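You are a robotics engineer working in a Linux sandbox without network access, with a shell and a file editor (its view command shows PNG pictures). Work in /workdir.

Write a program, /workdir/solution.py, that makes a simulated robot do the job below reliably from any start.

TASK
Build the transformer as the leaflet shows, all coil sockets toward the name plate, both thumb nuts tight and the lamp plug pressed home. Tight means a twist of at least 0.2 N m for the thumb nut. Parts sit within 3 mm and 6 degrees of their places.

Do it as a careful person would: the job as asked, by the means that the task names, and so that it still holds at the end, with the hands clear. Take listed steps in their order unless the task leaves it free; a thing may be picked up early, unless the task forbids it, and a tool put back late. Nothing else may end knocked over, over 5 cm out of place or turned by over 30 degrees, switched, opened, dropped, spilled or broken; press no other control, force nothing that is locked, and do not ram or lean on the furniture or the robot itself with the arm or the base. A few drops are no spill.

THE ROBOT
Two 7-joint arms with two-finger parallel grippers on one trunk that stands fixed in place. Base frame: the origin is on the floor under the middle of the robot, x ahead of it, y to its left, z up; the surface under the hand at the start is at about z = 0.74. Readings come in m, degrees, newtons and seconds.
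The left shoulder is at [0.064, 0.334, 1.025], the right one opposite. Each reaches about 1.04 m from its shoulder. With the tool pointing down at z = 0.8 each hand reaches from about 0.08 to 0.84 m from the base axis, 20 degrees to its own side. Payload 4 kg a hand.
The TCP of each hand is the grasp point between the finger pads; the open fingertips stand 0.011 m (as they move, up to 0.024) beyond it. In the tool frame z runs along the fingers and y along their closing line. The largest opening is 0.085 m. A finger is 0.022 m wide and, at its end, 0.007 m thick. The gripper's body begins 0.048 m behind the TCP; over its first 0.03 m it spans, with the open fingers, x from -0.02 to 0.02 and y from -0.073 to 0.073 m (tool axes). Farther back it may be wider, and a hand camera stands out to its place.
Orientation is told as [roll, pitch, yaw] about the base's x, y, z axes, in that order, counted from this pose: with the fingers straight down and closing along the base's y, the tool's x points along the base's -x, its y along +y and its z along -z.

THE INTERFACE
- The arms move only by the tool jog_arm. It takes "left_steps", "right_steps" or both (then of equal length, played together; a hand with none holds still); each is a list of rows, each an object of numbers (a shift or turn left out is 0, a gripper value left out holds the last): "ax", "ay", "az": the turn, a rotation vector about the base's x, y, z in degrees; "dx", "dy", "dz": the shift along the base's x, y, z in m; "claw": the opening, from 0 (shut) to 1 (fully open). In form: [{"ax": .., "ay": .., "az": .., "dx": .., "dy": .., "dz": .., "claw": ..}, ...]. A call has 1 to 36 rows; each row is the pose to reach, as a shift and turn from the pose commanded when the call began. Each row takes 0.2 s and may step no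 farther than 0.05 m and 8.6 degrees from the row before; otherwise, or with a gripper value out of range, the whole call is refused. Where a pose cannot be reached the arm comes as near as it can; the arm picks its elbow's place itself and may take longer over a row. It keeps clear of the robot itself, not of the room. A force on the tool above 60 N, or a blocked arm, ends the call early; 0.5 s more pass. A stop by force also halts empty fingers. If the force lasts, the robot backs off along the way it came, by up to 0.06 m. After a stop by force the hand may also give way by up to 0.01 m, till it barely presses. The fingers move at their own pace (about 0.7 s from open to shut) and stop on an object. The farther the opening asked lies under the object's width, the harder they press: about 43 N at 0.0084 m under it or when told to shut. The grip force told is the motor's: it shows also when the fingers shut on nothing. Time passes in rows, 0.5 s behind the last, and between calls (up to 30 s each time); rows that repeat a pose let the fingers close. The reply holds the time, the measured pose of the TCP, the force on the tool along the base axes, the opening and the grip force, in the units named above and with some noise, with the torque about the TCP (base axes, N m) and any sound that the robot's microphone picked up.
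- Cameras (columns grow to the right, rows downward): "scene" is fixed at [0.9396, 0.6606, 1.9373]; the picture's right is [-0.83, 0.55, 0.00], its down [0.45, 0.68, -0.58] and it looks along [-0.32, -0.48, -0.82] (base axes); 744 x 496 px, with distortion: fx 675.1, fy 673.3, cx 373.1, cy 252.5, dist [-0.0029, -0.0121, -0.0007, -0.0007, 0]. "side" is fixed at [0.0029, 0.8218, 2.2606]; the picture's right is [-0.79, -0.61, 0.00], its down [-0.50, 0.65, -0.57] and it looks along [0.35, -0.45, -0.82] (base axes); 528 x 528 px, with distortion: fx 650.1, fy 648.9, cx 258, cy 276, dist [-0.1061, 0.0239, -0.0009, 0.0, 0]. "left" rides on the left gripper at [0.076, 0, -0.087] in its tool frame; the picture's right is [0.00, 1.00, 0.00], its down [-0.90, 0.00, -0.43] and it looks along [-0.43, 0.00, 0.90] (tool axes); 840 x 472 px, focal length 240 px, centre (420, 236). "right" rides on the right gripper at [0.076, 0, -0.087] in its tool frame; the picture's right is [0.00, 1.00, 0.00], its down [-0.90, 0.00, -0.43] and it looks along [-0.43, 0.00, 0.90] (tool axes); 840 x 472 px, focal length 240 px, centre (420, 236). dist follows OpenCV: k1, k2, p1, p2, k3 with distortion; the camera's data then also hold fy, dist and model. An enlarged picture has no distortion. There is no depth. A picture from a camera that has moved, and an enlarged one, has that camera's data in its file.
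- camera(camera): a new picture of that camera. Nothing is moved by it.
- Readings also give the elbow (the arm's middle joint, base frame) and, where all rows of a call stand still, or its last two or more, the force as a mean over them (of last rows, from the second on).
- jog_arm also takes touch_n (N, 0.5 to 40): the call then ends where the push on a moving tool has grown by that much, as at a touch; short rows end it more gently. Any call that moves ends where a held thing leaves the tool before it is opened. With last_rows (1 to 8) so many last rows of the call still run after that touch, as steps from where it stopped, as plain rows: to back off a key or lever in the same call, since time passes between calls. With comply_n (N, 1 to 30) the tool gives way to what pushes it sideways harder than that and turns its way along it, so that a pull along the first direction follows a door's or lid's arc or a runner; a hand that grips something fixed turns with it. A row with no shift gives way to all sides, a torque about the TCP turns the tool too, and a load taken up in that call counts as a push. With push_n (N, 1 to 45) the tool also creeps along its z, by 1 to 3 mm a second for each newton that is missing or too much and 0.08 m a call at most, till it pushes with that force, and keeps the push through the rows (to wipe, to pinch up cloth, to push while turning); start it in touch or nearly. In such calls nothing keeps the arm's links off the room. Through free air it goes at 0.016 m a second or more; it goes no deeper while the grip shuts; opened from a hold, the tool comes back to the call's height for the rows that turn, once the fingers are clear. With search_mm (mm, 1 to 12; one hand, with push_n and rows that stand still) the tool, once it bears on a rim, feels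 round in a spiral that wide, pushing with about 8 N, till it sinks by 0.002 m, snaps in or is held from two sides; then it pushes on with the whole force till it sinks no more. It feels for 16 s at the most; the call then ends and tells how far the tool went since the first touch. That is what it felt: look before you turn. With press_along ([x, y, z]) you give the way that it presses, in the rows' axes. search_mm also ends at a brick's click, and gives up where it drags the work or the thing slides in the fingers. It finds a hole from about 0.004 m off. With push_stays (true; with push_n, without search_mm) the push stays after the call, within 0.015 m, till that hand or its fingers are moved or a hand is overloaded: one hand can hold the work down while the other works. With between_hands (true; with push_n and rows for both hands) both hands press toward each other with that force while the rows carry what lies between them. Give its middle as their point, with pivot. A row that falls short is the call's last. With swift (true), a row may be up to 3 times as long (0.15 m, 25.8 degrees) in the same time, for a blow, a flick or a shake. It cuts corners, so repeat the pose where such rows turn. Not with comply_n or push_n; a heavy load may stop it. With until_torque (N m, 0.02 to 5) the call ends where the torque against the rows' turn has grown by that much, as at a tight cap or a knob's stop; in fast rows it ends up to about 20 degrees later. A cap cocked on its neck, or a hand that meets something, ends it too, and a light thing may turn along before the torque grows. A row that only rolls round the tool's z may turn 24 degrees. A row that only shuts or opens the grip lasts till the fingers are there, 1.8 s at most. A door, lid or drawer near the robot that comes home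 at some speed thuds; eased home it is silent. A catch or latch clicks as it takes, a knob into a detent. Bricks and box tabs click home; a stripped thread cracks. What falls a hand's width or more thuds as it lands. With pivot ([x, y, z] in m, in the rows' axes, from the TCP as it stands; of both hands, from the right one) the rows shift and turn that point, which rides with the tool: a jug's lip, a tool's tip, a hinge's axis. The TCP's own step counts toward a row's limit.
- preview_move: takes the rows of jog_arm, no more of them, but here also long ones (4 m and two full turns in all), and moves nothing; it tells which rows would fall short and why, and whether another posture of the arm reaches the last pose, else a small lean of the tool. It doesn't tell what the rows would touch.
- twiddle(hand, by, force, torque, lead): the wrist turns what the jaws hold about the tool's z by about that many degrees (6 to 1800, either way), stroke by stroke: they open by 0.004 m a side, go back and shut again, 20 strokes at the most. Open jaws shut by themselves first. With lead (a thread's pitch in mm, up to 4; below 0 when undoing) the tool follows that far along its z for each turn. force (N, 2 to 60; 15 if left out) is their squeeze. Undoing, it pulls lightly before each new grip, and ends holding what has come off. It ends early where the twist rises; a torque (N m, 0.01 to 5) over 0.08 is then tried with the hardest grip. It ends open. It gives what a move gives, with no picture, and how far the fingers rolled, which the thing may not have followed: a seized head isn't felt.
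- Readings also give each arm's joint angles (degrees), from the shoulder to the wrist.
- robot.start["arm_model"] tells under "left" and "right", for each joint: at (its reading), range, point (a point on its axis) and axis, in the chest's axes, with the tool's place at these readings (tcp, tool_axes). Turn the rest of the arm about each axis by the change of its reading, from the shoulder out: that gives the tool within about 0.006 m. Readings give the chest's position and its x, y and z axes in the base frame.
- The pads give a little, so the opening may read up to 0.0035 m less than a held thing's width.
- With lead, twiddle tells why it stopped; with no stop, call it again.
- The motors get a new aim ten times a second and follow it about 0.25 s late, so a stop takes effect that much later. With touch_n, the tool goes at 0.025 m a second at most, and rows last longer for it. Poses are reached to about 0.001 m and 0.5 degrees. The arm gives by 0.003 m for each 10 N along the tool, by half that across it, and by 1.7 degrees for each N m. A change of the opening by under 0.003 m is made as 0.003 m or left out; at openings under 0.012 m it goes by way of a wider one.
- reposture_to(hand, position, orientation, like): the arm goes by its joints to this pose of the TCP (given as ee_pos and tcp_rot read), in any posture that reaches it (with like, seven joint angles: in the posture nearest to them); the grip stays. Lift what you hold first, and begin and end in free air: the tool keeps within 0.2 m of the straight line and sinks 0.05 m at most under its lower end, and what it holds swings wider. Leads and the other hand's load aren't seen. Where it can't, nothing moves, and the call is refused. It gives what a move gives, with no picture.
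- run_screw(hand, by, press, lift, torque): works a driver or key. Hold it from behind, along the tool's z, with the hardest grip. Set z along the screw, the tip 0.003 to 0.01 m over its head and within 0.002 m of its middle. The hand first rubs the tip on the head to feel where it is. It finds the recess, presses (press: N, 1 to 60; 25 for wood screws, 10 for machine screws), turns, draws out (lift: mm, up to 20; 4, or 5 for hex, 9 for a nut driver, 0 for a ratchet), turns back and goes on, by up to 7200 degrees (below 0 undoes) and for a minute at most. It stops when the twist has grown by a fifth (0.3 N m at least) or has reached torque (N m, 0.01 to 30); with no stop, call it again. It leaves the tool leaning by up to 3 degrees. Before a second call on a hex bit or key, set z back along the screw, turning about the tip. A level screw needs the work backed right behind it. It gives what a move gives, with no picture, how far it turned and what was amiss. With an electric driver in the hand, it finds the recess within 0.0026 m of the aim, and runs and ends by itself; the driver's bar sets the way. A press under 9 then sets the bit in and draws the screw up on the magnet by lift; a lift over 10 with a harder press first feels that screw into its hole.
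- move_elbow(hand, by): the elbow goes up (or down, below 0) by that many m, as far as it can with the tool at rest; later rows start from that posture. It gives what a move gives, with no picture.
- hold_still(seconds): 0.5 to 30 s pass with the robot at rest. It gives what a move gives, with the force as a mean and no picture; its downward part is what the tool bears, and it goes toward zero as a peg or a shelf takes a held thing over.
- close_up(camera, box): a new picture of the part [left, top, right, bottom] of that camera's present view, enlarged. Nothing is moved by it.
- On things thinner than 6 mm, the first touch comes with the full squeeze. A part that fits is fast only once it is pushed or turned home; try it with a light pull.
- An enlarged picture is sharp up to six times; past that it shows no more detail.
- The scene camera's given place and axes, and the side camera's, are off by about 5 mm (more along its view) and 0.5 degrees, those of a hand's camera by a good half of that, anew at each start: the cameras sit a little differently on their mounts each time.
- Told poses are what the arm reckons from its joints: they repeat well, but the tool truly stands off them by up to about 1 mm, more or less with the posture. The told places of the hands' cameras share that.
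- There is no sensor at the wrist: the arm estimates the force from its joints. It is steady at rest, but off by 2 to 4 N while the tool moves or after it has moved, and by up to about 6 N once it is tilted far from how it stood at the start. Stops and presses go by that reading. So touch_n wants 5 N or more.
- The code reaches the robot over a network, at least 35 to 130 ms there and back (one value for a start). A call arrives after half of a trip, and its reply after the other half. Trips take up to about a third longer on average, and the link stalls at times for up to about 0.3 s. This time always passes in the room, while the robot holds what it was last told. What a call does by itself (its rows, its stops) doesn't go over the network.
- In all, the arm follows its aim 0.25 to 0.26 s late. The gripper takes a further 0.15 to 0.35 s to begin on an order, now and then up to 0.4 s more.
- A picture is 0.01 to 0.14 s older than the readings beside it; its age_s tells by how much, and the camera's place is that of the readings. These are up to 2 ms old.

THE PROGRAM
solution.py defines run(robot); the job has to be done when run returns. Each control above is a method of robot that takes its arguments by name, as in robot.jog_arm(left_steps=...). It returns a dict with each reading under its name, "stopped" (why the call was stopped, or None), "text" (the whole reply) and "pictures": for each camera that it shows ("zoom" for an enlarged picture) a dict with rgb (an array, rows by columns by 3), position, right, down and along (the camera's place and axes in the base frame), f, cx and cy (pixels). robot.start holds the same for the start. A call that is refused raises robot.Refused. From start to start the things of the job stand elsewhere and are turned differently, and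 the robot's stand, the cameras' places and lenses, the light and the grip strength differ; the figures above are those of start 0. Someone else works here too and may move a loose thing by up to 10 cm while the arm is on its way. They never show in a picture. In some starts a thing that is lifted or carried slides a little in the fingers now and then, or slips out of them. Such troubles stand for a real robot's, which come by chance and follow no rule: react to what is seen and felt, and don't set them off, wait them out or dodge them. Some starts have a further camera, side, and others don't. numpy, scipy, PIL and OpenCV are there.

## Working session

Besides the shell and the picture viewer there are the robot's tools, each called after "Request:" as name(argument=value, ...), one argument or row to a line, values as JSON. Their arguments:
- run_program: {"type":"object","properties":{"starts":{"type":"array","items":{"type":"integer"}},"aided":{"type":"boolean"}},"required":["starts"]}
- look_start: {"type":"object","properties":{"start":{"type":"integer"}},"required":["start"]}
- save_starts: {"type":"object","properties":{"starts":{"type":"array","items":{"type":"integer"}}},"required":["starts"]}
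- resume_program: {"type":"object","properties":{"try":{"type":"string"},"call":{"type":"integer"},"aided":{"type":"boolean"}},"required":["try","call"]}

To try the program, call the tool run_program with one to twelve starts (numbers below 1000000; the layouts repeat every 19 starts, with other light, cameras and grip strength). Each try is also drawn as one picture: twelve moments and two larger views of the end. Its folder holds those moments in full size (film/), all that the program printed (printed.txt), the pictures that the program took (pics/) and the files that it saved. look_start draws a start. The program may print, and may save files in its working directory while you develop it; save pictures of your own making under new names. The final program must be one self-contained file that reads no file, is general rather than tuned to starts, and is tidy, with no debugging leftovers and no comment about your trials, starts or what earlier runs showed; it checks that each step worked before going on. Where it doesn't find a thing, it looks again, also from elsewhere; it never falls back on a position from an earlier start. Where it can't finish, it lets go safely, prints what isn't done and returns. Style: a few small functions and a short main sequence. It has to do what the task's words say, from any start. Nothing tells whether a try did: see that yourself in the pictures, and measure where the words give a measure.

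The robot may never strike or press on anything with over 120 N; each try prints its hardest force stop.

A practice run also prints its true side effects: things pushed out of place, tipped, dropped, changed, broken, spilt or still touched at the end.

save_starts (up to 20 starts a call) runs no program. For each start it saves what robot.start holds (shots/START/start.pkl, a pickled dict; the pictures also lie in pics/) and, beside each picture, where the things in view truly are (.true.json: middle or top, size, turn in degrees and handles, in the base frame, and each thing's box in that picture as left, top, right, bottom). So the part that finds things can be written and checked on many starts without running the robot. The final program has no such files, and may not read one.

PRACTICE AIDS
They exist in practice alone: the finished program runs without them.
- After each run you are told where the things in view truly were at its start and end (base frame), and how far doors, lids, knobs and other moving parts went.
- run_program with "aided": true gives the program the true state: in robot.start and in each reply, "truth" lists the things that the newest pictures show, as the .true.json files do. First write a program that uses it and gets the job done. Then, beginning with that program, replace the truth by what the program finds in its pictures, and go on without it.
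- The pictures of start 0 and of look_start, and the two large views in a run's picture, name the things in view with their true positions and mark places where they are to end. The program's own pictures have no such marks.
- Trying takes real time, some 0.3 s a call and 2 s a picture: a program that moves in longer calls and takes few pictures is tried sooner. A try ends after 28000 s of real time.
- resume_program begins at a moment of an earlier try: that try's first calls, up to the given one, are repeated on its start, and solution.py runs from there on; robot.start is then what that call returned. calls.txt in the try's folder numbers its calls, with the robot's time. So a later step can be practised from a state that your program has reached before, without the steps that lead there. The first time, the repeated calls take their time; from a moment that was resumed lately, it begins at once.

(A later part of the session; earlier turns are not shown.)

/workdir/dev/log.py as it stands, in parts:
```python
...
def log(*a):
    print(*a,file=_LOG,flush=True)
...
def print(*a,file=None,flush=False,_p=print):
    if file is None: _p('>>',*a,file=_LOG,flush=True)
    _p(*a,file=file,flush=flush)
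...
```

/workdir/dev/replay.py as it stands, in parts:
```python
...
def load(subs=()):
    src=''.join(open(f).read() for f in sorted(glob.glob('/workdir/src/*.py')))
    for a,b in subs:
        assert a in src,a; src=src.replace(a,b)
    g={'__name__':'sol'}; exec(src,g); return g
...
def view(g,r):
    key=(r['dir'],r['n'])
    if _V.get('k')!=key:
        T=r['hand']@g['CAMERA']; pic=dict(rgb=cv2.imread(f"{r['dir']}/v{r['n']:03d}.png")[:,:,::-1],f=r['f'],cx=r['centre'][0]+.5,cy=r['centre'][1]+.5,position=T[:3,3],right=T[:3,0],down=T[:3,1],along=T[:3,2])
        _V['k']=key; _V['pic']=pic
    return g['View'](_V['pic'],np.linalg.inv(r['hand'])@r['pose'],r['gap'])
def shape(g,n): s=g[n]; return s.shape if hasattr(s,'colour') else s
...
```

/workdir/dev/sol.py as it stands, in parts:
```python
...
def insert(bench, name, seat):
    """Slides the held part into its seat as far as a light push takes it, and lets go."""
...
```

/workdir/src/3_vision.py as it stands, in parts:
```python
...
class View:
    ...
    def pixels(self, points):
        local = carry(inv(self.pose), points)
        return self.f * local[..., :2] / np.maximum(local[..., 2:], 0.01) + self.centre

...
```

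Request:
run_program(
  starts=[56,57,58,59,60,61,62,63,64,65,66,67],
  aided=true,
)

```text
start 56: the program ran to its end; ended at 2007 s after 798 calls; force stops 0; side effects: none; picture: runs/025_start56/film.png
truly, at the start (base frame, m): horseshoe core middle [0.669, 0.197, 0.776], turned -129.0 degrees; red coil middle [0.628, 0.3, 0.764], turned 36.0 degrees; green coil middle [0.63, -0.209, 0.752], turned -125.0 degrees; yellow coil middle [0.483, -0.011, 0.752], turned -9.0 degrees; iron yoke middle [0.499, 0.117, 0.75], turned -71.0 degrees; clamp bar middle [0.752, 0.03, 0.745], turned 104.0 degrees; thumb nut middle [0.436, 0.281, 0.747], turned -60.0 degrees; thumb nut middle [0.434, -0.211, 0.747], turned -25.0 degrees; lamp plug middle [0.496, -0.136, 0.749], turned -131.0 degrees; lamp holder middle [0.69, -0.29, 0.75], turned -90.0 degrees
truly, at the end (base frame, m): horseshoe core middle [0.635, -0.009, 0.788], turned -90.0 degrees; red coil middle [0.631, 0.026, 0.796], turned -90.0 degrees; green coil middle [0.632, -0.045, 0.784], turned -87.0 degrees; yellow coil middle [0.621, -0.045, 0.808], turned -90.0 degrees; iron yoke middle [0.634, -0.009, 0.834], turned 90.0 degrees; clamp bar middle [0.701, -0.012, 0.745], turned 89.0 degrees; thumb nut middle [0.436, 0.281, 0.747], turned -60.0 degrees; thumb nut middle [0.434, -0.211, 0.747], turned -25.0 degrees; lamp plug middle [0.499, -0.158, 0.749], turned -158.0 degrees; blue resistor middle [0.537, 0.607, 0.765], turned -90.0 degrees; white link plug middle [0.599, 0.607, 0.765], turned -90.0 degrees
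core: dev drop
red coil: the red coil isn't where it was
red coil: dev drop
yellow coil: dev drop
clamp bar: dev drop
clamp bar: the right hand didn't get through: stopped in row 4 (right hand): the held thing left the tool; the commanded pose is now the measured one
clamp bar: the clamp bar can't be taken as it lies
clamp bar: the clamp bar can't be taken as it lies
clamp bar: the clamp bar can't be taken as it lies
clamp bar: the clamp bar can't be taken as it lies
clamp bar: the clamp bar can't be taken as it lies
clamp bar: the clamp bar can't be taken as it lies
clamp bar: the clamp bar can't be taken as it lies
clamp bar: the clamp bar can't be taken as it lies
the clamp bar can't be built in; not done: clamp bar, left nut, right nut, lamp plug

start 57: the program ran to its end; ended at 1808 s after 619 calls; force stops 0; side effects: none; picture: runs/025_start57/film.png
truly, at the start (base frame, m): horseshoe core middle [0.739, 0.244, 0.776], turned -174.0 degrees; red coil middle [0.715, 0.155, 0.764], turned 140.0 degrees; green coil middle [0.755, 0.05, 0.752], turned 74.0 degrees; yellow coil middle [0.597, -0.187, 0.752], turned 168.0 degrees; iron yoke middle [0.522, 0.334, 0.75], turned 81.0 degrees; clamp bar middle [0.448, 0.048, 0.745], turned -152.0 degrees; thumb nut middle [0.613, 0.269, 0.747], turned -151.0 degrees; thumb nut middle [0.608, -0.269, 0.747], turned 101.0 degrees; lamp plug middle [0.437, -0.133, 0.749], turned -129.0 degrees; lamp holder middle [0.69, -0.29, 0.75], turned -90.0 degrees
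truly, at the end (base frame, m): horseshoe core middle [0.635, -0.009, 0.788], turned 90.0 degrees; red coil middle [0.632, 0.025, 0.796], turned -89.0 degrees; green coil middle [0.632, -0.044, 0.784], turned -89.0 degrees; yellow coil middle [0.622, -0.045, 0.808], turned -86.0 degrees; iron yoke middle [0.635, -0.01, 0.834], turned -90.0 degrees; clamp bar middle [0.635, -0.009, 0.849], turned -90.0 degrees; thumb nut middle [0.635, -0.092, 0.861], turned -128.0 degrees; thumb nut middle [0.635, 0.072, 0.861], turned 5.0 degrees; lamp plug middle [0.596, -0.047, 0.831], turned 94.0 degrees; blue resistor middle [0.537, 0.607, 0.765], turned -90.0 degrees; white link plug middle [0.599, 0.607, 0.765], turned -90.0 degrees
core: the core isn't in the fingers
green coil: dev drop
clamp bar: dev drop
left nut: dev drop
right nut: the right nut isn't in the fingers
right nut: dev drop

start 58: the program ran to its end; ended at 1297 s after 527 calls; force stops 0; side effects: none; picture: runs/025_start58/film.png
truly, at the start (base frame, m): horseshoe core middle [0.771, 0.247, 0.776], turned -102.0 degrees; red coil middle [0.734, -0.102, 0.764], turned 105.0 degrees; green coil middle [0.666, -0.332, 0.752], turned -83.0 degrees; yellow coil middle [0.555, -0.223, 0.752], turned -178.0 degrees; iron yoke middle [0.57, 0.213, 0.75], turned -70.0 degrees; clamp bar middle [0.419, 0.047, 0.745], turned 42.0 degrees; thumb nut middle [0.73, 0.414, 0.747], turned -146.0 degrees; thumb nut middle [0.771, 0.071, 0.747], turned -164.0 degrees; lamp plug middle [0.66, -0.101, 0.749], turned 27.0 degrees; lamp holder middle [0.69, -0.24, 0.75], turned -90.0 degrees
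truly, at the end (base frame, m): horseshoe core middle [0.782, 0.105, 0.785], turned -11.0 degrees; red coil middle [0.734, -0.102, 0.764], turned 105.0 degrees; green coil middle [0.666, -0.332, 0.752], turned -83.0 degrees; yellow coil middle [0.555, -0.223, 0.752], turned -178.0 degrees; iron yoke middle [0.57, 0.213, 0.75], turned -70.0 degrees; clamp bar middle [0.419, 0.047, 0.745], turned 42.0 degrees; thumb nut middle [0.73, 0.414, 0.747], turned -146.0 degrees; thumb nut middle [0.779, 0.02, 0.747], turned -76.0 degrees; lamp plug middle [0.66, -0.101, 0.749], turned 27.0 degrees; blue resistor middle [0.537, 0.657, 0.765], turned -90.0 degrees
core: dev drop
core: the core isn't seen
core: the core isn't seen
core: the core isn't seen
core: the core isn't seen
core: the core isn't seen
core: the core isn't seen
core: the core isn't seen
core: the core isn't seen
core: the core isn't seen
the core can't be built in; not done: core, red coil, green coil, yellow coil, yoke, clamp bar, left nut, right nut, lamp plug

start 59: the program ran to its end; ended at 2154 s after 811 calls; force stops 0; side effects: none; picture: runs/025_start59/film.png
truly, at the start (base frame, m): horseshoe core middle [0.611, 0.287, 0.776], turned -110.0 degrees; red coil middle [0.761, 0.161, 0.764], turned -90.0 degrees; green coil middle [0.364, -0.095, 0.752], turned 73.0 degrees; yellow coil middle [0.558, -0.379, 0.752], turned 26.0 degrees; iron yoke middle [0.717, -0.173, 0.75], turned -136.0 degrees; clamp bar middle [0.483, 0.069, 0.745], turned 37.0 degrees; thumb nut middle [0.543, 0.175, 0.747], turned 176.0 degrees; thumb nut middle [0.526, -0.288, 0.747], turned 155.0 degrees; lamp plug middle [0.371, -0.244, 0.749], turned -58.0 degrees
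truly, at the end (base frame, m): horseshoe core middle [0.585, -0.11, 0.788], turned -90.0 degrees; red coil middle [0.581, -0.076, 0.796], turned -90.0 degrees; green coil middle [0.582, -0.145, 0.784], turned -90.0 degrees; yellow coil middle [0.572, -0.146, 0.808], turned -90.0 degrees; iron yoke middle [0.586, -0.11, 0.834], turned -90.0 degrees; clamp bar middle [0.585, -0.111, 0.849], turned -90.0 degrees; thumb nut middle [0.585, -0.192, 0.861], turned 106.0 degrees; thumb nut middle [0.585, -0.028, 0.861], turned 5.0 degrees; lamp plug middle [0.546, -0.146, 0.831], turned 90.0 degrees; blue resistor middle [0.487, 0.507, 0.765], turned -90.0 degrees; white link plug middle [0.549, 0.507, 0.765], turned -90.0 degrees; parts holder middle [0.58, 0.54, 0.75], turned -90.0 degrees; black transistor middle [0.611, 0.509, 0.765], turned -90.0 degrees
core: dev drop
green coil: dev drop
left nut: dev drop
left nut: no good grasp is found for the left nut
right nut: the right nut can't be taken as it lies
lamp plug: dev drop

start 60: the program ran to its end; ended at 1447 s after 563 calls; force stops 0; side effects: tf green is still touched; picture: runs/025_start60/film.png
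truly, at the start (base frame, m): horseshoe core middle [0.671, -0.087, 0.776], turned -94.0 degrees; red coil middle [0.549, 0.117, 0.764], turned 151.0 degrees; green coil middle [0.554, -0.244, 0.752], turned -156.0 degrees; yellow coil middle [0.437, -0.186, 0.752], turned 104.0 degrees; iron yoke middle [0.629, 0.293, 0.75], turned 34.0 degrees; clamp bar middle [0.373, 0.118, 0.745], turned -31.0 degrees; thumb nut middle [0.727, 0.103, 0.747], turned 115.0 degrees; thumb nut middle [0.462, -0.076, 0.747], turned -100.0 degrees; lamp plug middle [0.624, -0.471, 0.749], turned -176.0 degrees; lamp holder middle [0.64, -0.34, 0.75], turned -90.0 degrees
truly, at the end (base frame, m): horseshoe core middle [0.585, -0.059, 0.788], turned -90.0 degrees; red coil middle [0.582, -0.025, 0.796], turned -90.0 degrees; green coil middle [0.19, -0.02, 0.752], turned 151.0 degrees; yellow coil middle [0.437, -0.186, 0.752], turned 104.0 degrees; iron yoke middle [0.629, 0.293, 0.75], turned 34.0 degrees; clamp bar middle [0.373, 0.118, 0.745], turned -31.0 degrees; thumb nut middle [0.727, 0.103, 0.747], turned 115.0 degrees; thumb nut middle [0.442, 0.007, 0.747], turned -4.0 degrees; lamp plug middle [0.624, -0.471, 0.749], turned -176.0 degrees; blue resistor middle [0.487, 0.557, 0.765], turned -90.0 degrees; white link plug middle [0.549, 0.557, 0.765], turned -90.0 degrees; black transistor middle [0.611, 0.559, 0.765], turned -90.0 degrees; parts holder middle [0.58, 0.59, 0.75], turned -90.0 degrees
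core: dev drop
green coil: dev drop
green coil: the green coil isn't seen
green coil: the green coil isn't seen
green coil: the green coil isn't seen
green coil: the green coil isn't seen
green coil: the green coil isn't seen
green coil: the green coil isn't seen
green coil: the green coil isn't seen
green coil: the green coil isn't seen
green coil: the green coil isn't seen
the green coil can't be built in; not done: green coil, yellow coil, yoke, clamp bar, left nut, right nut, lamp plug

start 61: the program ran to its end; ended at 1455 s after 552 calls; force stops 0; side effects: none; picture: runs/025_start61/film.png
truly, at the start (base frame, m): horseshoe core middle [0.606, 0.326, 0.776], turned 36.0 degrees; red coil middle [0.631, 0.429, 0.764], turned 10.0 degrees; green coil middle [0.533, 0.215, 0.752], turned -1.0 degrees; yellow coil middle [0.487, -0.087, 0.752], turned -106.0 degrees; iron yoke middle [0.775, 0.228, 0.75], turned -9.0 degrees; clamp bar middle [0.761, -0.027, 0.745], turned 111.0 degrees; thumb nut middle [0.496, 0.312, 0.747], turned 50.0 degrees; thumb nut middle [0.468, -0.184, 0.747], turned -11.0 degrees; lamp plug middle [0.544, -0.307, 0.749], turned -110.0 degrees; blue resistor middle [0.537, 0.657, 0.765], turned -90.0 degrees; white link plug middle [0.599, 0.657, 0.765], turned -90.0 degrees; black transistor middle [0.661, 0.659, 0.765], turned -90.0 degrees; parts holder middle [0.63, 0.69, 0.75], turned -90.0 degrees; lamp holder middle [0.69, -0.24, 0.75], turned -90.0 degrees
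truly, at the end (base frame, m): horseshoe core middle [0.635, 0.04, 0.788], turned -90.0 degrees; red coil middle [0.631, 0.075, 0.796], turned -90.0 degrees; green coil middle [0.632, 0.005, 0.784], turned -90.0 degrees; yellow coil middle [0.622, 0.006, 0.808], turned -91.0 degrees; iron yoke middle [0.636, 0.04, 0.834], turned -90.0 degrees; clamp bar middle [0.695, -0.008, 0.755], turned 51.0 degrees; thumb nut middle [0.496, 0.312, 0.747], turned 50.0 degrees; thumb nut middle [0.468, -0.184, 0.747], turned -11.0 degrees; lamp plug middle [0.544, -0.307, 0.749], turned -110.0 degrees; blue resistor middle [0.537, 0.657, 0.765], turned -90.0 degrees
red coil: the red coil isn't where it was
clamp bar: dev drop
clamp bar: the clamp bar can't be taken as it lies
clamp bar: the clamp bar can't be taken as it lies
clamp bar: the clamp bar can't be taken as it lies
clamp bar: the clamp bar can't be taken as it lies
clamp bar: the clamp bar can't be taken as it lies
clamp bar: the clamp bar can't be taken as it lies
clamp bar: the clamp bar can't be taken as it lies
clamp bar: the clamp bar can't be taken as it lies
clamp bar: the clamp bar can't be taken as it lies
the clamp bar can't be built in; not done: clamp bar, left nut, right nut, lamp plug

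start 62: the program ran to its end; ended at 2446 s after 840 calls; force stops 0; side effects: none; picture: runs/025_start62/film.png
truly, at the start (base frame, m): horseshoe core middle [0.428, 0.032, 0.776], turned 42.0 degrees; red coil middle [0.702, 0.048, 0.764], turned -72.0 degrees; green coil middle [0.592, -0.174, 0.752], turned -119.0 degrees; yellow coil middle [0.539, -0.289, 0.752], turned 132.0 degrees; iron yoke middle [0.389, 0.234, 0.75], turned 98.0 degrees; clamp bar middle [0.414, -0.164, 0.745], turned -3.0 degrees; thumb nut middle [0.604, 0.277, 0.747], turned -105.0 degrees; thumb nut middle [0.432, -0.102, 0.747], turned 30.0 degrees; lamp plug middle [0.728, -0.159, 0.749], turned -152.0 degrees; lamp holder middle [0.64, -0.29, 0.75], turned -90.0 degrees
truly, at the end (base frame, m): horseshoe core middle [0.585, -0.01, 0.788], turned 90.0 degrees; red coil middle [0.582, 0.025, 0.796], turned -90.0 degrees; green coil middle [0.581, -0.044, 0.784], turned -90.0 degrees; yellow coil middle [0.572, -0.044, 0.808], turned -90.0 degrees; iron yoke middle [0.585, -0.01, 0.834], turned -90.0 degrees; clamp bar middle [0.585, -0.01, 0.849], turned 90.0 degrees; thumb nut middle [0.585, 0.072, 0.861], turned -140.0 degrees; thumb nut middle [0.585, -0.092, 0.861], turned -81.0 degrees; lamp plug middle [0.749, 0.004, 0.749], turned -109.0 degrees; blue resistor middle [0.487, 0.607, 0.765], turned -90.0 degrees; white link plug middle [0.549, 0.607, 0.765], turned -90.0 degrees; black transistor middle [0.611, 0.609, 0.765], turned -90.0 degrees; parts holder middle [0.58, 0.64, 0.75], turned -90.0 degrees
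red coil: dev drop
red coil: the left hand didn't get through: stopped in row 7 (left hand): the held thing left the tool; the commanded pose is now the measured one
red coil: the left hand didn't get through: stopped in row 21 (left hand): the held thing left the tool; the commanded pose is now the measured one
clamp bar: the clamp bar isn't in the fingers
lamp plug: dev drop
lamp plug: the lamp plug isn't seen
lamp plug: the lamp plug isn't seen
lamp plug: the lamp plug isn't seen
lamp plug: the lamp plug isn't seen
lamp plug: the lamp plug isn't seen
lamp plug: the lamp plug isn't seen
lamp plug: the lamp plug isn't seen
lamp plug: the lamp plug isn't seen
lamp plug: the lamp plug isn't seen
the lamp plug can't be built in; not done: lamp plug

start 63: the program ran to its end; ended at 4328 s after 1678 calls; force stops 0; side effects: none; picture: runs/025_start63/film.png
truly, at the start (base frame, m): horseshoe core middle [0.671, 0.362, 0.776], turned -125.0 degrees; red coil middle [0.652, 0.184, 0.764], turned 30.0 degrees; green coil middle [0.728, -0.146, 0.752], turned -86.0 degrees; yellow coil middle [0.629, -0.447, 0.752], turned -63.0 degrees; iron yoke middle [0.463, 0.085, 0.75], turned -5.0 degrees; clamp bar middle [0.435, -0.009, 0.745], turned 21.0 degrees; thumb nut middle [0.503, 0.148, 0.747], turned 154.0 degrees; thumb nut middle [0.67, -0.251, 0.747], turned 106.0 degrees; lamp plug middle [0.508, -0.165, 0.749], turned -180.0 degrees; lamp holder middle [0.69, -0.34, 0.75], turned -90.0 degrees
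truly, at the end (base frame, m): horseshoe core middle [0.635, -0.059, 0.788], turned 90.0 degrees; red coil middle [0.631, -0.024, 0.796], turned -90.0 degrees; green coil middle [0.632, -0.095, 0.784], turned -90.0 degrees; yellow coil middle [0.622, -0.094, 0.808], turned -90.0 degrees; iron yoke middle [0.635, -0.059, 0.834], turned -90.0 degrees; clamp bar middle [0.437, 0.01, 0.751], turned -83.0 degrees; thumb nut middle [0.503, 0.148, 0.747], turned 154.0 degrees; thumb nut middle [0.67, -0.251, 0.747], turned 106.0 degrees; lamp plug middle [0.493, -0.176, 0.749], turned -174.0 degrees; blue resistor middle [0.537, 0.557, 0.765], turned -90.0 degrees; white link plug middle [0.599, 0.557, 0.765], turned -90.0 degrees
red coil: dev drop
red coil: the red coil isn't in the fingers
red coil: the red coil isn't seen in the fingers
yoke: dev drop
clamp bar: dev drop
clamp bar: no good grasp is found for the clamp bar
clamp bar: no good grasp is found for the clamp bar
clamp bar: no good grasp is found for the clamp bar
clamp bar: no good grasp is found for the clamp bar
clamp bar: the clamp bar isn't where it was
clamp bar: no good grasp is found for the clamp bar
clamp bar: no good grasp is found for the clamp bar
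clamp bar: no good grasp is found for the clamp bar
clamp bar: no good grasp is found for the clamp bar
the clamp bar can't be built in; not done: clamp bar, left nut, right nut, lamp plug

start 64: the program ran to its end; ended at 1116 s after 452 calls; force stops 0; side effects: none; picture: runs/025_start64/film.png
truly, at the start (base frame, m): horseshoe core middle [0.661, 0.301, 0.776], turned -121.0 degrees; red coil middle [0.521, 0.237, 0.764], turned -96.0 degrees; green coil middle [0.7, 0.053, 0.752], turned 51.0 degrees; yellow coil middle [0.791, -0.299, 0.752], turned -170.0 degrees; iron yoke middle [0.743, 0.245, 0.75], turned 83.0 degrees; clamp bar middle [0.375, 0.007, 0.745], turned -175.0 degrees; thumb nut middle [0.54, 0.314, 0.747], turned 117.0 degrees; thumb nut middle [0.543, -0.137, 0.747], turned -29.0 degrees; lamp plug middle [0.552, -0.304, 0.749], turned 170.0 degrees; lamp holder middle [0.64, -0.24, 0.75], turned -90.0 degrees
truly, at the end (base frame, m): horseshoe core middle [0.585, 0.044, 0.797], turned 90.0 degrees; red coil middle [0.521, 0.237, 0.764], turned -96.0 degrees; green coil middle [0.7, 0.053, 0.752], turned 51.0 degrees; yellow coil middle [0.791, -0.299, 0.752], turned -170.0 degrees; iron yoke middle [0.743, 0.245, 0.75], turned 83.0 degrees; clamp bar middle [0.375, 0.007, 0.745], turned -175.0 degrees; thumb nut middle [0.54, 0.314, 0.747], turned 117.0 degrees; thumb nut middle [0.543, -0.137, 0.747], turned -29.0 degrees; lamp plug middle [0.552, -0.304, 0.749], turned 170.0 degrees; blue resistor middle [0.487, 0.657, 0.765], turned -90.0 degrees
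core: dev drop
core: the core isn't seen
core: the core isn't seen
core: the core isn't where it was
core: the core isn't where it was
core: the core isn't seen
core: the core isn't seen
core: the core isn't where it was
core: the core isn't where it was
core: the core isn't where it was
the core can't be built in; not done: core, red coil, green coil, yellow coil, yoke, clamp bar, left nut, right nut, lamp plug

start 65: the program ran to its end; ended at 2285 s after 807 calls; force stops 0; side effects: none; picture: runs/025_start65/film.png
truly, at the start (base frame, m): horseshoe core middle [0.731, 0.134, 0.776], turned 96.0 degrees; red coil middle [0.614, 0.331, 0.764], turned 4.0 degrees; green coil middle [0.761, -0.243, 0.752], turned 61.0 degrees; yellow coil middle [0.643, -0.336, 0.752], turned -105.0 degrees; iron yoke middle [0.546, 0.23, 0.75], turned -52.0 degrees; clamp bar middle [0.445, 0.098, 0.745], turned -19.0 degrees; thumb nut middle [0.805, 0.116, 0.747], turned -115.0 degrees; thumb nut middle [0.756, -0.028, 0.747], turned 165.0 degrees; lamp plug middle [0.563, -0.126, 0.749], turned -35.0 degrees
truly, at the end (base frame, m): horseshoe core middle [0.635, 0.04, 0.788], turned -90.0 degrees; red coil middle [0.631, 0.075, 0.796], turned -90.0 degrees; green coil middle [0.632, 0.005, 0.784], turned -90.0 degrees; yellow coil middle [0.621, 0.005, 0.808], turned -90.0 degrees; iron yoke middle [0.636, 0.04, 0.834], turned 90.0 degrees; clamp bar middle [0.635, 0.041, 0.849], turned -90.0 degrees; thumb nut middle [0.635, -0.042, 0.861], turned -156.0 degrees; thumb nut middle [0.635, 0.122, 0.861], turned 114.0 degrees; lamp plug middle [0.595, 0.004, 0.831], turned 90.0 degrees; blue resistor middle [0.537, 0.657, 0.765],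 turned -90.0 degrees
core: dev drop
green coil: dev drop
green coil: the green coil isn't in the fingers
green coil: the green coil isn't in the fingers
green coil: the green coil isn't in the fingers
yellow coil: dev drop
yoke: dev drop
yoke: the yoke isn't where it was
lamp plug: dev drop

start 66: the program ran to its end; ended at 1140 s after 446 calls; force stops 0; side effects: none; picture: runs/025_start66/film.png
truly, at the start (base frame, m): horseshoe core middle [0.665, 0.311, 0.776], turned -147.0 degrees; red coil middle [0.489, 0.075, 0.764], turned -103.0 degrees; green coil middle [0.569, -0.201, 0.752], turned -4.0 degrees; yellow coil middle [0.629, -0.408, 0.752], turned 38.0 degrees; iron yoke middle [0.57, 0.256, 0.75], turned -122.0 degrees; clamp bar middle [0.427, -0.136, 0.745], turned -179.0 degrees; thumb nut middle [0.367, 0.165, 0.747], turned -87.0 degrees; thumb nut middle [0.713, -0.401, 0.747], turned 40.0 degrees; lamp plug middle [0.447, -0.227, 0.749], turned -81.0 degrees; lamp holder middle [0.69, -0.29, 0.75], turned -90.0 degrees
truly, at the end (base frame, m): horseshoe core middle [0.64, 0.012, 0.808], turned 98.0 degrees; red coil middle [0.489, 0.075, 0.764], turned -103.0 degrees; green coil middle [0.569, -0.201, 0.752], turned -4.0 degrees; yellow coil middle [0.629, -0.408, 0.752], turned 38.0 degrees; iron yoke middle [0.57, 0.256, 0.75], turned -122.0 degrees; clamp bar middle [0.427, -0.136, 0.745], turned -179.0 degrees; thumb nut middle [0.367, 0.165, 0.747], turned -87.0 degrees; thumb nut middle [0.713, -0.401, 0.747], turned 40.0 degrees; lamp plug middle [0.447, -0.227, 0.749], turned -81.0 degrees; blue resistor middle [0.537, 0.607, 0.765], turned -90.0 degrees; white link plug middle [0.599, 0.607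, 0.765], turned -90.0 degrees
core: dev drop
core: the core isn't seen
core: the core isn't seen
core: the core isn't where it was
core: the core isn't where it was
core: the core isn't seen
core: the core isn't seen
core: the core isn't seen
core: the core isn't seen
core: the core isn't seen
the core can't be built in; not done: core, red coil, green coil, yellow coil, yoke, clamp bar, left nut, right nut, lamp plug

start 67: the program ran to its end; ended at 2027 s after 692 calls; force stops 0; side effects: none; picture: runs/025_start67/film.png
truly, at the start (base frame, m): horseshoe core middle [0.73, 0.314, 0.776], turned -16.0 degrees; red coil middle [0.46, 0.318, 0.764], turned 30.0 degrees; green coil middle [0.44, -0.309, 0.752], turned 156.0 degrees; yellow coil middle [0.747, -0.096, 0.752], turned 161.0 degrees; iron yoke middle [0.65, 0.133, 0.75], turned 149.0 degrees; clamp bar middle [0.414, -0.092, 0.745], turned -32.0 degrees; thumb nut middle [0.447, 0.148, 0.747], turned -23.0 degrees; thumb nut middle [0.623, -0.137, 0.747], turned 129.0 degrees; lamp plug middle [0.689, -0.204, 0.749], turned 122.0 degrees; lamp holder middle [0.64, -0.29, 0.75], turned -90.0 degrees
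truly, at the end (base frame, m): horseshoe core middle [0.585, -0.01, 0.788], turned -90.0 degrees; red coil middle [0.581, 0.025, 0.796], turned -90.0 degrees; green coil middle [0.582, -0.044, 0.784], turned -90.0 degrees; yellow coil middle [0.571, -0.044, 0.808], turned -90.0 degrees; iron yoke middle [0.584, -0.01, 0.834], turned 90.0 degrees; clamp bar middle [0.584, -0.01, 0.849], turned 90.0 degrees; thumb nut middle [0.585, -0.092, 0.861], turned 143.0 degrees; thumb nut middle [0.585, 0.072, 0.861], turned -130.0 degrees; lamp plug middle [0.545, -0.044, 0.831], turned 90.0 degrees; blue resistor middle [0.487, 0.607, 0.765], turned -90.0 degrees; white link plug middle [0.549, 0.607, 0.765], turned -90.0 degrees; black transistor middle [0.611, 0.609, 0.765], turned -90.0 degrees; parts holder middle [0.58, 0.64, 0.75], turned -90.0 degrees
core: the core isn't in the fingers
core: dev drop
red coil: dev drop
red coil: the red coil isn't where it was
yellow coil: dev drop
right nut: dev drop
right nut: the right nut can't be taken as it lies
lamp plug: dev drop
```

```bash
cd /workdir; cat > dev/st.sh <<'E'
#!/bin/bash
# st.sh dir from-pattern n truthname [occurrence]
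awk -v p="$2" -v k="${5:-1}" '$0~p{c++} c>=k' /workdir/runs/$1/log.txt | grep -E "^DROP|^>>|best |plan |touch_n|push_n|truth ($4)|in seat|^built|^==|field|fill" | sed -E "s/ q\[[^]]*\]//; s/ M\[[^]]*\]//; s/; the commanded.*//; s/ +/ /g; s/\[ /[/g; s/ d=\[.*//; s/'foot_top_z': //; s/ stopped in.*/ STOP/; s/ L[-0-9.]+//" | cut -c1-150 | head -$3
E
chmod +x dev/st.sh; for s in 58 64 66; do echo "## $s"; dev/st.sh 025_start$s DROP 26 horse; done
```

```text
## 58
DROP core at [47. 71. 190.]
 truth horseshoe core (782, 105, 785) -11.0 (90, 20, 72) {'tilt': 90, [0.74, 0.83]}
>> core: dev drop
 field74 dark views 4 max 1.00 19.4s
 fill CORE n=2 [785.5 101.8 774.9] [-0.88 -4.87 91.11] 2.2s
 best CORE of 2 #1 q=0.14 e=-162/-181 [792. 106.7 737.6] [-2.87 6.71 -93.91]
== core
 best CORE of 5 #4 q=0.15 e=-134/-168 [637. 37.5 768.6] [0.81 -1.98 0.34]
 best CORE of 5 #0 q=0.20 e=-70/-80 [633.1 41.3 748.3] [1.85 8.92 0.61]
 in seat None
 field96 dark views 4 max 1.00 9.5s
 fill CORE n=2 [789. 109.8 771.7] [1.27 24.31 80.05] 0.7s
 best CORE of 2 #1 q=0.15 e=-201/-227 [792.3 98.8 730.1] [3.06 -22.98 -102.08]
>> core: the core isn't seen
 field139 dark views 4 max 1.00 18.9s
 fill CORE n=3 [782.8 106.4 787.8] [-50.79 -2.59 74.56] 2.9s
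 best CORE of 3 #1 q=0.12 e=-217/-261 [817. 102.8 767.6] [56.28 4.51 -89.34]
== core
 best CORE of 5 #0 q=0.12 e=-144/-147 [636.1 38.5 748.5] [-1.9 1.57 1.29]
 best CORE of 5 #4 q=0.21 e=-82/-89 [638.2 43.9 775.5] [4.85 -1.06 -0.46]
 in seat None
 field160 dark views 4 max 1.00 14.2s
 fill CORE n=2 [790.2 114.4 771.6] [2.42 20.13 85.02] 1.2s
 best CORE of 2 #1 q=0.18 e=-125/-246 [790.9 103.9 738.9] [3.65 -6.14 -100.49]
>> core: the core isn't seen
== core
## 64
DROP core at [-0. 0. 94.]
 truth horseshoe core (585, 44, 797) 90.0 (90, 20, 72) {'tilt': 13, [0.752, 0.842]}
>> core: dev drop
== core
 best CORE of 5 #4 q=0.25 e=25/6 [587. 42.3 772.1] [-0.37 -1.04 0.18]
 best CORE of 5 #1 q=0.55 e=292/65 [584.9 35.9 761.7] [-12.99 0.35 0.02]
 in seat [0.1 -4.3 10.1] [-12.97 0.26 0.02]
 field79 dark views 4 max 1.00 25.2s
 fill CORE n=2 [588. 45.9 816.3] [-27.98 3.54 -1.78] 3.2s
 best CORE of 2 #1 q=0.26 e=-14/-119 [587.2 40.6 779.3] [13.18 -0.13 -179.71]
>> core: the core isn't seen
== core
 best CORE of 5 #3 q=0.26 e=20/9 [586.3 41.3 767.5] [1.08 -1.53 -0.24]
 best CORE of 5 #1 q=0.51 e=283/97 [585.8 35.8 761.7] [-12.98 -0.44 -0.03]
 in seat [1. -4.4 10. ] [-12.96 -0.53 -0.03]
 field121 dark views 4 max 1.00 25.3s
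 fill CORE n=2 [585.2 49.3 815.9] [-8.5 2.87 -3.9 ] 2.0s
 best CORE of 2 #0 q=0.25 e=-43/-56 [587.5 41.1 781.2] [-12.94 -0.17 0.3 ]
>> core: the core isn't seen
== core
 best CORE of 5 #1 q=0.25 e=18/7 [584.3 39.8 755.4] [-1.66 -0.54 -2.13]
 best CORE of 5 #1 q=0.52 e=299/162 [584.8 35.3 761.4] [-13.39 0.43 -0. ]
 in seat [-0. -4.9 9.8] [-13.37 0.34 -0. ]
 field164 dark views 4 max 1.00 11.6s
 fill CORE n=3 [588.8 42.6 814.6] [-28.92 2.02 -0.37] 3.6s
 best CORE of 3 #1 q=0.28 e=16/-94 [587.5 39.5 775. ] [13.14 0.47 -179.68]
## 66
DROP core at [-0. 0. 190.]
 truth horseshoe core (640, 12, 808) 98.0 (90, 20, 72) {'tilt': 0, [0.772, 0.844]}
>> core: dev drop
== core
 best CORE of 5 #4 q=0.22 e=-37/-40 [634.6 -9.6 773.9] [0.52 1.86 -0.47]
 best CORE of 5 #2 q=0.23 e=-22/-23 [631.4 -10.3 769.4] [-2.12 3.02 0.5 ]
 in seat None
 field76 dark views 4 max 1.00 12.9s
 fill CORE n=2 [639.2 11.1 828. ] [-0.44 8.71 5.07] 0.8s
 best CORE of 2 #1 q=0.23 e=-76/-83 [640.9 12.3 797.9] [-0.08 -0.05 -171.97]
>> core: the core isn't seen
== core
 best CORE of 5 #4 q=0.22 e=-31/-46 [633.1 -10. 770.4] [-0.99 1.59 -0.01]
 best CORE of 5 #4 q=0.24 e=-20/-37 [630.7 -11.7 771.7] [-2.37 4. 0.3 ]
 in seat None
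 field117 dark views 4 max 1.00 22.9s
 fill CORE n=2 [639.5 8.9 826.8] [-5.87 4.02 4.44] 1.3s
 best CORE of 2 #1 q=0.28 e=-51/-56 [640.8 12.5 792.2] [-0.3 0.08 -172. ]
>> core: the core isn't seen
== core
 best CORE of 5 #4 q=0.22 e=-27/-41 [635.1 -9. 771.6] [-0.61 0.46 -0.18]
 best CORE of 5 #0 q=0.24 e=-27/-27 [629.2 -11.5 751.3] [-1.66 -1.4 0.33]
 in seat None
 field159 dark views 4 max 1.00 25.1s
 fill CORE n=2 [640.4 8.4 821.4] [-11.65 3.07 6.09] 2.9s
 best CORE of 2 #0 q=0.22 e=24/-194 [644.2 7.1 775.9] [-5.32 -3.14 6.53]
```

```bash
cd /workdir; cat > dev/fld.py <<'E'
import sys; sys.path.insert(0,'/workdir/dev')
from replay import *
def setup(g,path):
    d=pickle.load(open(path,'rb')); D=path.rsplit('/',1)[0]
    views=[view(g,dict(v,dir=D)) for v in d['views']]
    things=[(shape(g,n),p) for n,p in d['things']]
    return d,views,things
if __name__=='__main__':
    g=load(); rows=[]
    for path in sys.argv[2:]:
        d,views,things=setup(g,'/workdir/runs/'+path); base=things[0][1]
        looks=g['colour_looks'](views,base,things); c=d['corner']+g['CELL']*g['BLOCK']*[.5,.5,.2]
        a=[];b=[]
        for v,area,m in looks:
            u=v.pixels(c).astype(int); im=v.rgb[:,:,::-1].astype(np.uint8); mk=im.copy(); mk[m[d['colour']]>0]=(255,0,255)
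            f=lambda i:cv2.resize(cv2.getRectSubPix(np.ascontiguousarray(i),(220,170),(float(u[0]),float(u[1]))),None,fx=1.5,fy=1.5)
            a.append(f(im)); b.append(f(mk))
        rows+=[np.hstack(a),np.hstack(b)]
    cv2.imwrite(sys.argv[1],np.vstack(rows))
E
python3 dev/fld.py /tmp/a.png 025_start64/field79.pkl 025_start66/field76.pkl
```

```text
(no output)
```

View /tmp/a.png

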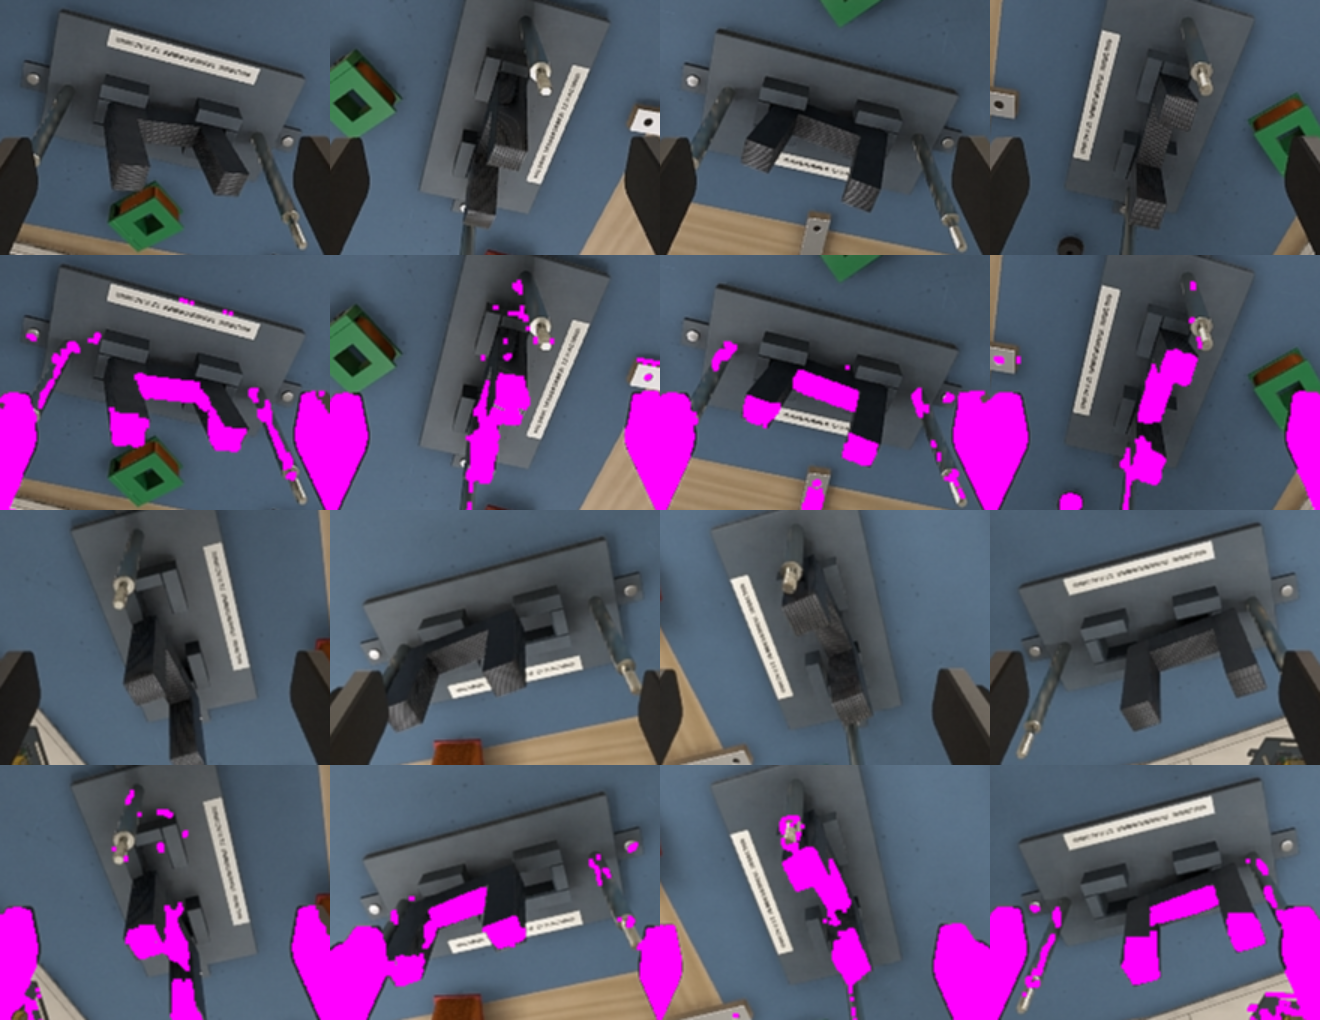

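```bash
cd /workdir; cat > dev/fld2.py <<'E'
from fld import *
g=load([('    neutral, copper =','    global LAST; LAST=warmth,green,light\n    neutral, copper =')]); rows=[]
for path in sys.argv[2:]:
    d,views,things=setup(g,'/workdir/runs/'+path); base=things[0][1]; c=d['corner']+g['CELL']*g['BLOCK']*[.5,.5,.2]; b=[]
    for v in views:
        (v,area,m),=g['colour_looks']([v],base,things); w,gr,l=g['LAST']; u=v.pixels(c)
        on=g['silhouette'](v,things[:1])>0
        print(path,np.percentile(l[on],[5,15,25,50,75]).round(2),np.percentile(w[on],[25,50,75]).round(2))
        im=cv2.applyColorMap(np.clip((l+1.8)/1.8*255,0,255).astype(np.uint8),cv2.COLORMAP_TURBO)
        b.append(cv2.resize(cv2.getRectSubPix(im,(220,170),(float(u[0]),float(u[1]))),None,fx=1.5,fy=1.5))
    rows.append(np.hstack(b))
bar=cv2.applyColorMap(np.tile(np.linspace(0,255,rows[0].shape[1]).astype(np.uint8),(20,1)),cv2.COLORMAP_TURBO); bar[:,::rows[0].shape[1]//9]=0
cv2.imwrite(sys.argv[1],np.vstack(rows+[bar]))
E
cd dev; python3 fld2.py /tmp/a.png 025_start64/field79.pkl 025_start66/field76.pkl; grep -H -E "field.* dark" ../runs/025*/log.txt | grep -v -E "start(58|64|66)" | cut -c9-60 | tr '\n' ' ' | sed 's/views 4 max//g; s/log.txt: *//g'
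```

```text
025_start64/field79.pkl [-1.29 -1.01 -0.77 -0.38 -0.26] [-0.13 -0.11 -0.07]
025_start64/field79.pkl [-1.39 -1.03 -0.7  -0.23 -0.12] [-0.13 -0.11 -0.08]
025_start64/field79.pkl [-1.64 -1.28 -0.9  -0.51 -0.35] [-0.16 -0.13 -0.1 ]
025_start64/field79.pkl [-1.31 -0.77 -0.63 -0.46 -0.31] [-0.17 -0.15 -0.09]
025_start66/field76.pkl [-1.4  -0.86 -0.58 -0.22 -0.1 ] [-0.13 -0.11 -0.08]
025_start66/field76.pkl [-1.3  -1.13 -0.84 -0.4  -0.2 ] [-0.16 -0.13 -0.1 ]
025_start66/field76.pkl [-1.21 -0.79 -0.61 -0.44 -0.34] [-0.15 -0.13 -0.07]
025_start66/field76.pkl [-1.27 -1.   -0.74 -0.38 -0.24] [-0.16 -0.15 -0.11]
025_start56/field76 dark  1.00 025_start57/field77 dark  1.00 025_start57/field398 dark  1.0 025_start57/field493 dark  1.0 025_start57/field539 dark  1.0 025_start59/field84 dark  1.00 025_start59/field340 dark  1.0 025_start59/field455 dark  1.0 025_start59/field545 dark  1.0 025_start59/field593 dark  1.0 025_start60/field68 dark  1.00 025_start63/field323 dark  1.0 025_start65/field74 dark  1.00 025_start65/field513 dark  1.0 025_start65/field561 dark  1.0 025_start67/field76 dark  1.00 025_start67/field128 dark  1.0 025_start67/field507 dark  1.0 025_start67/field548 dark  1.0 
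```

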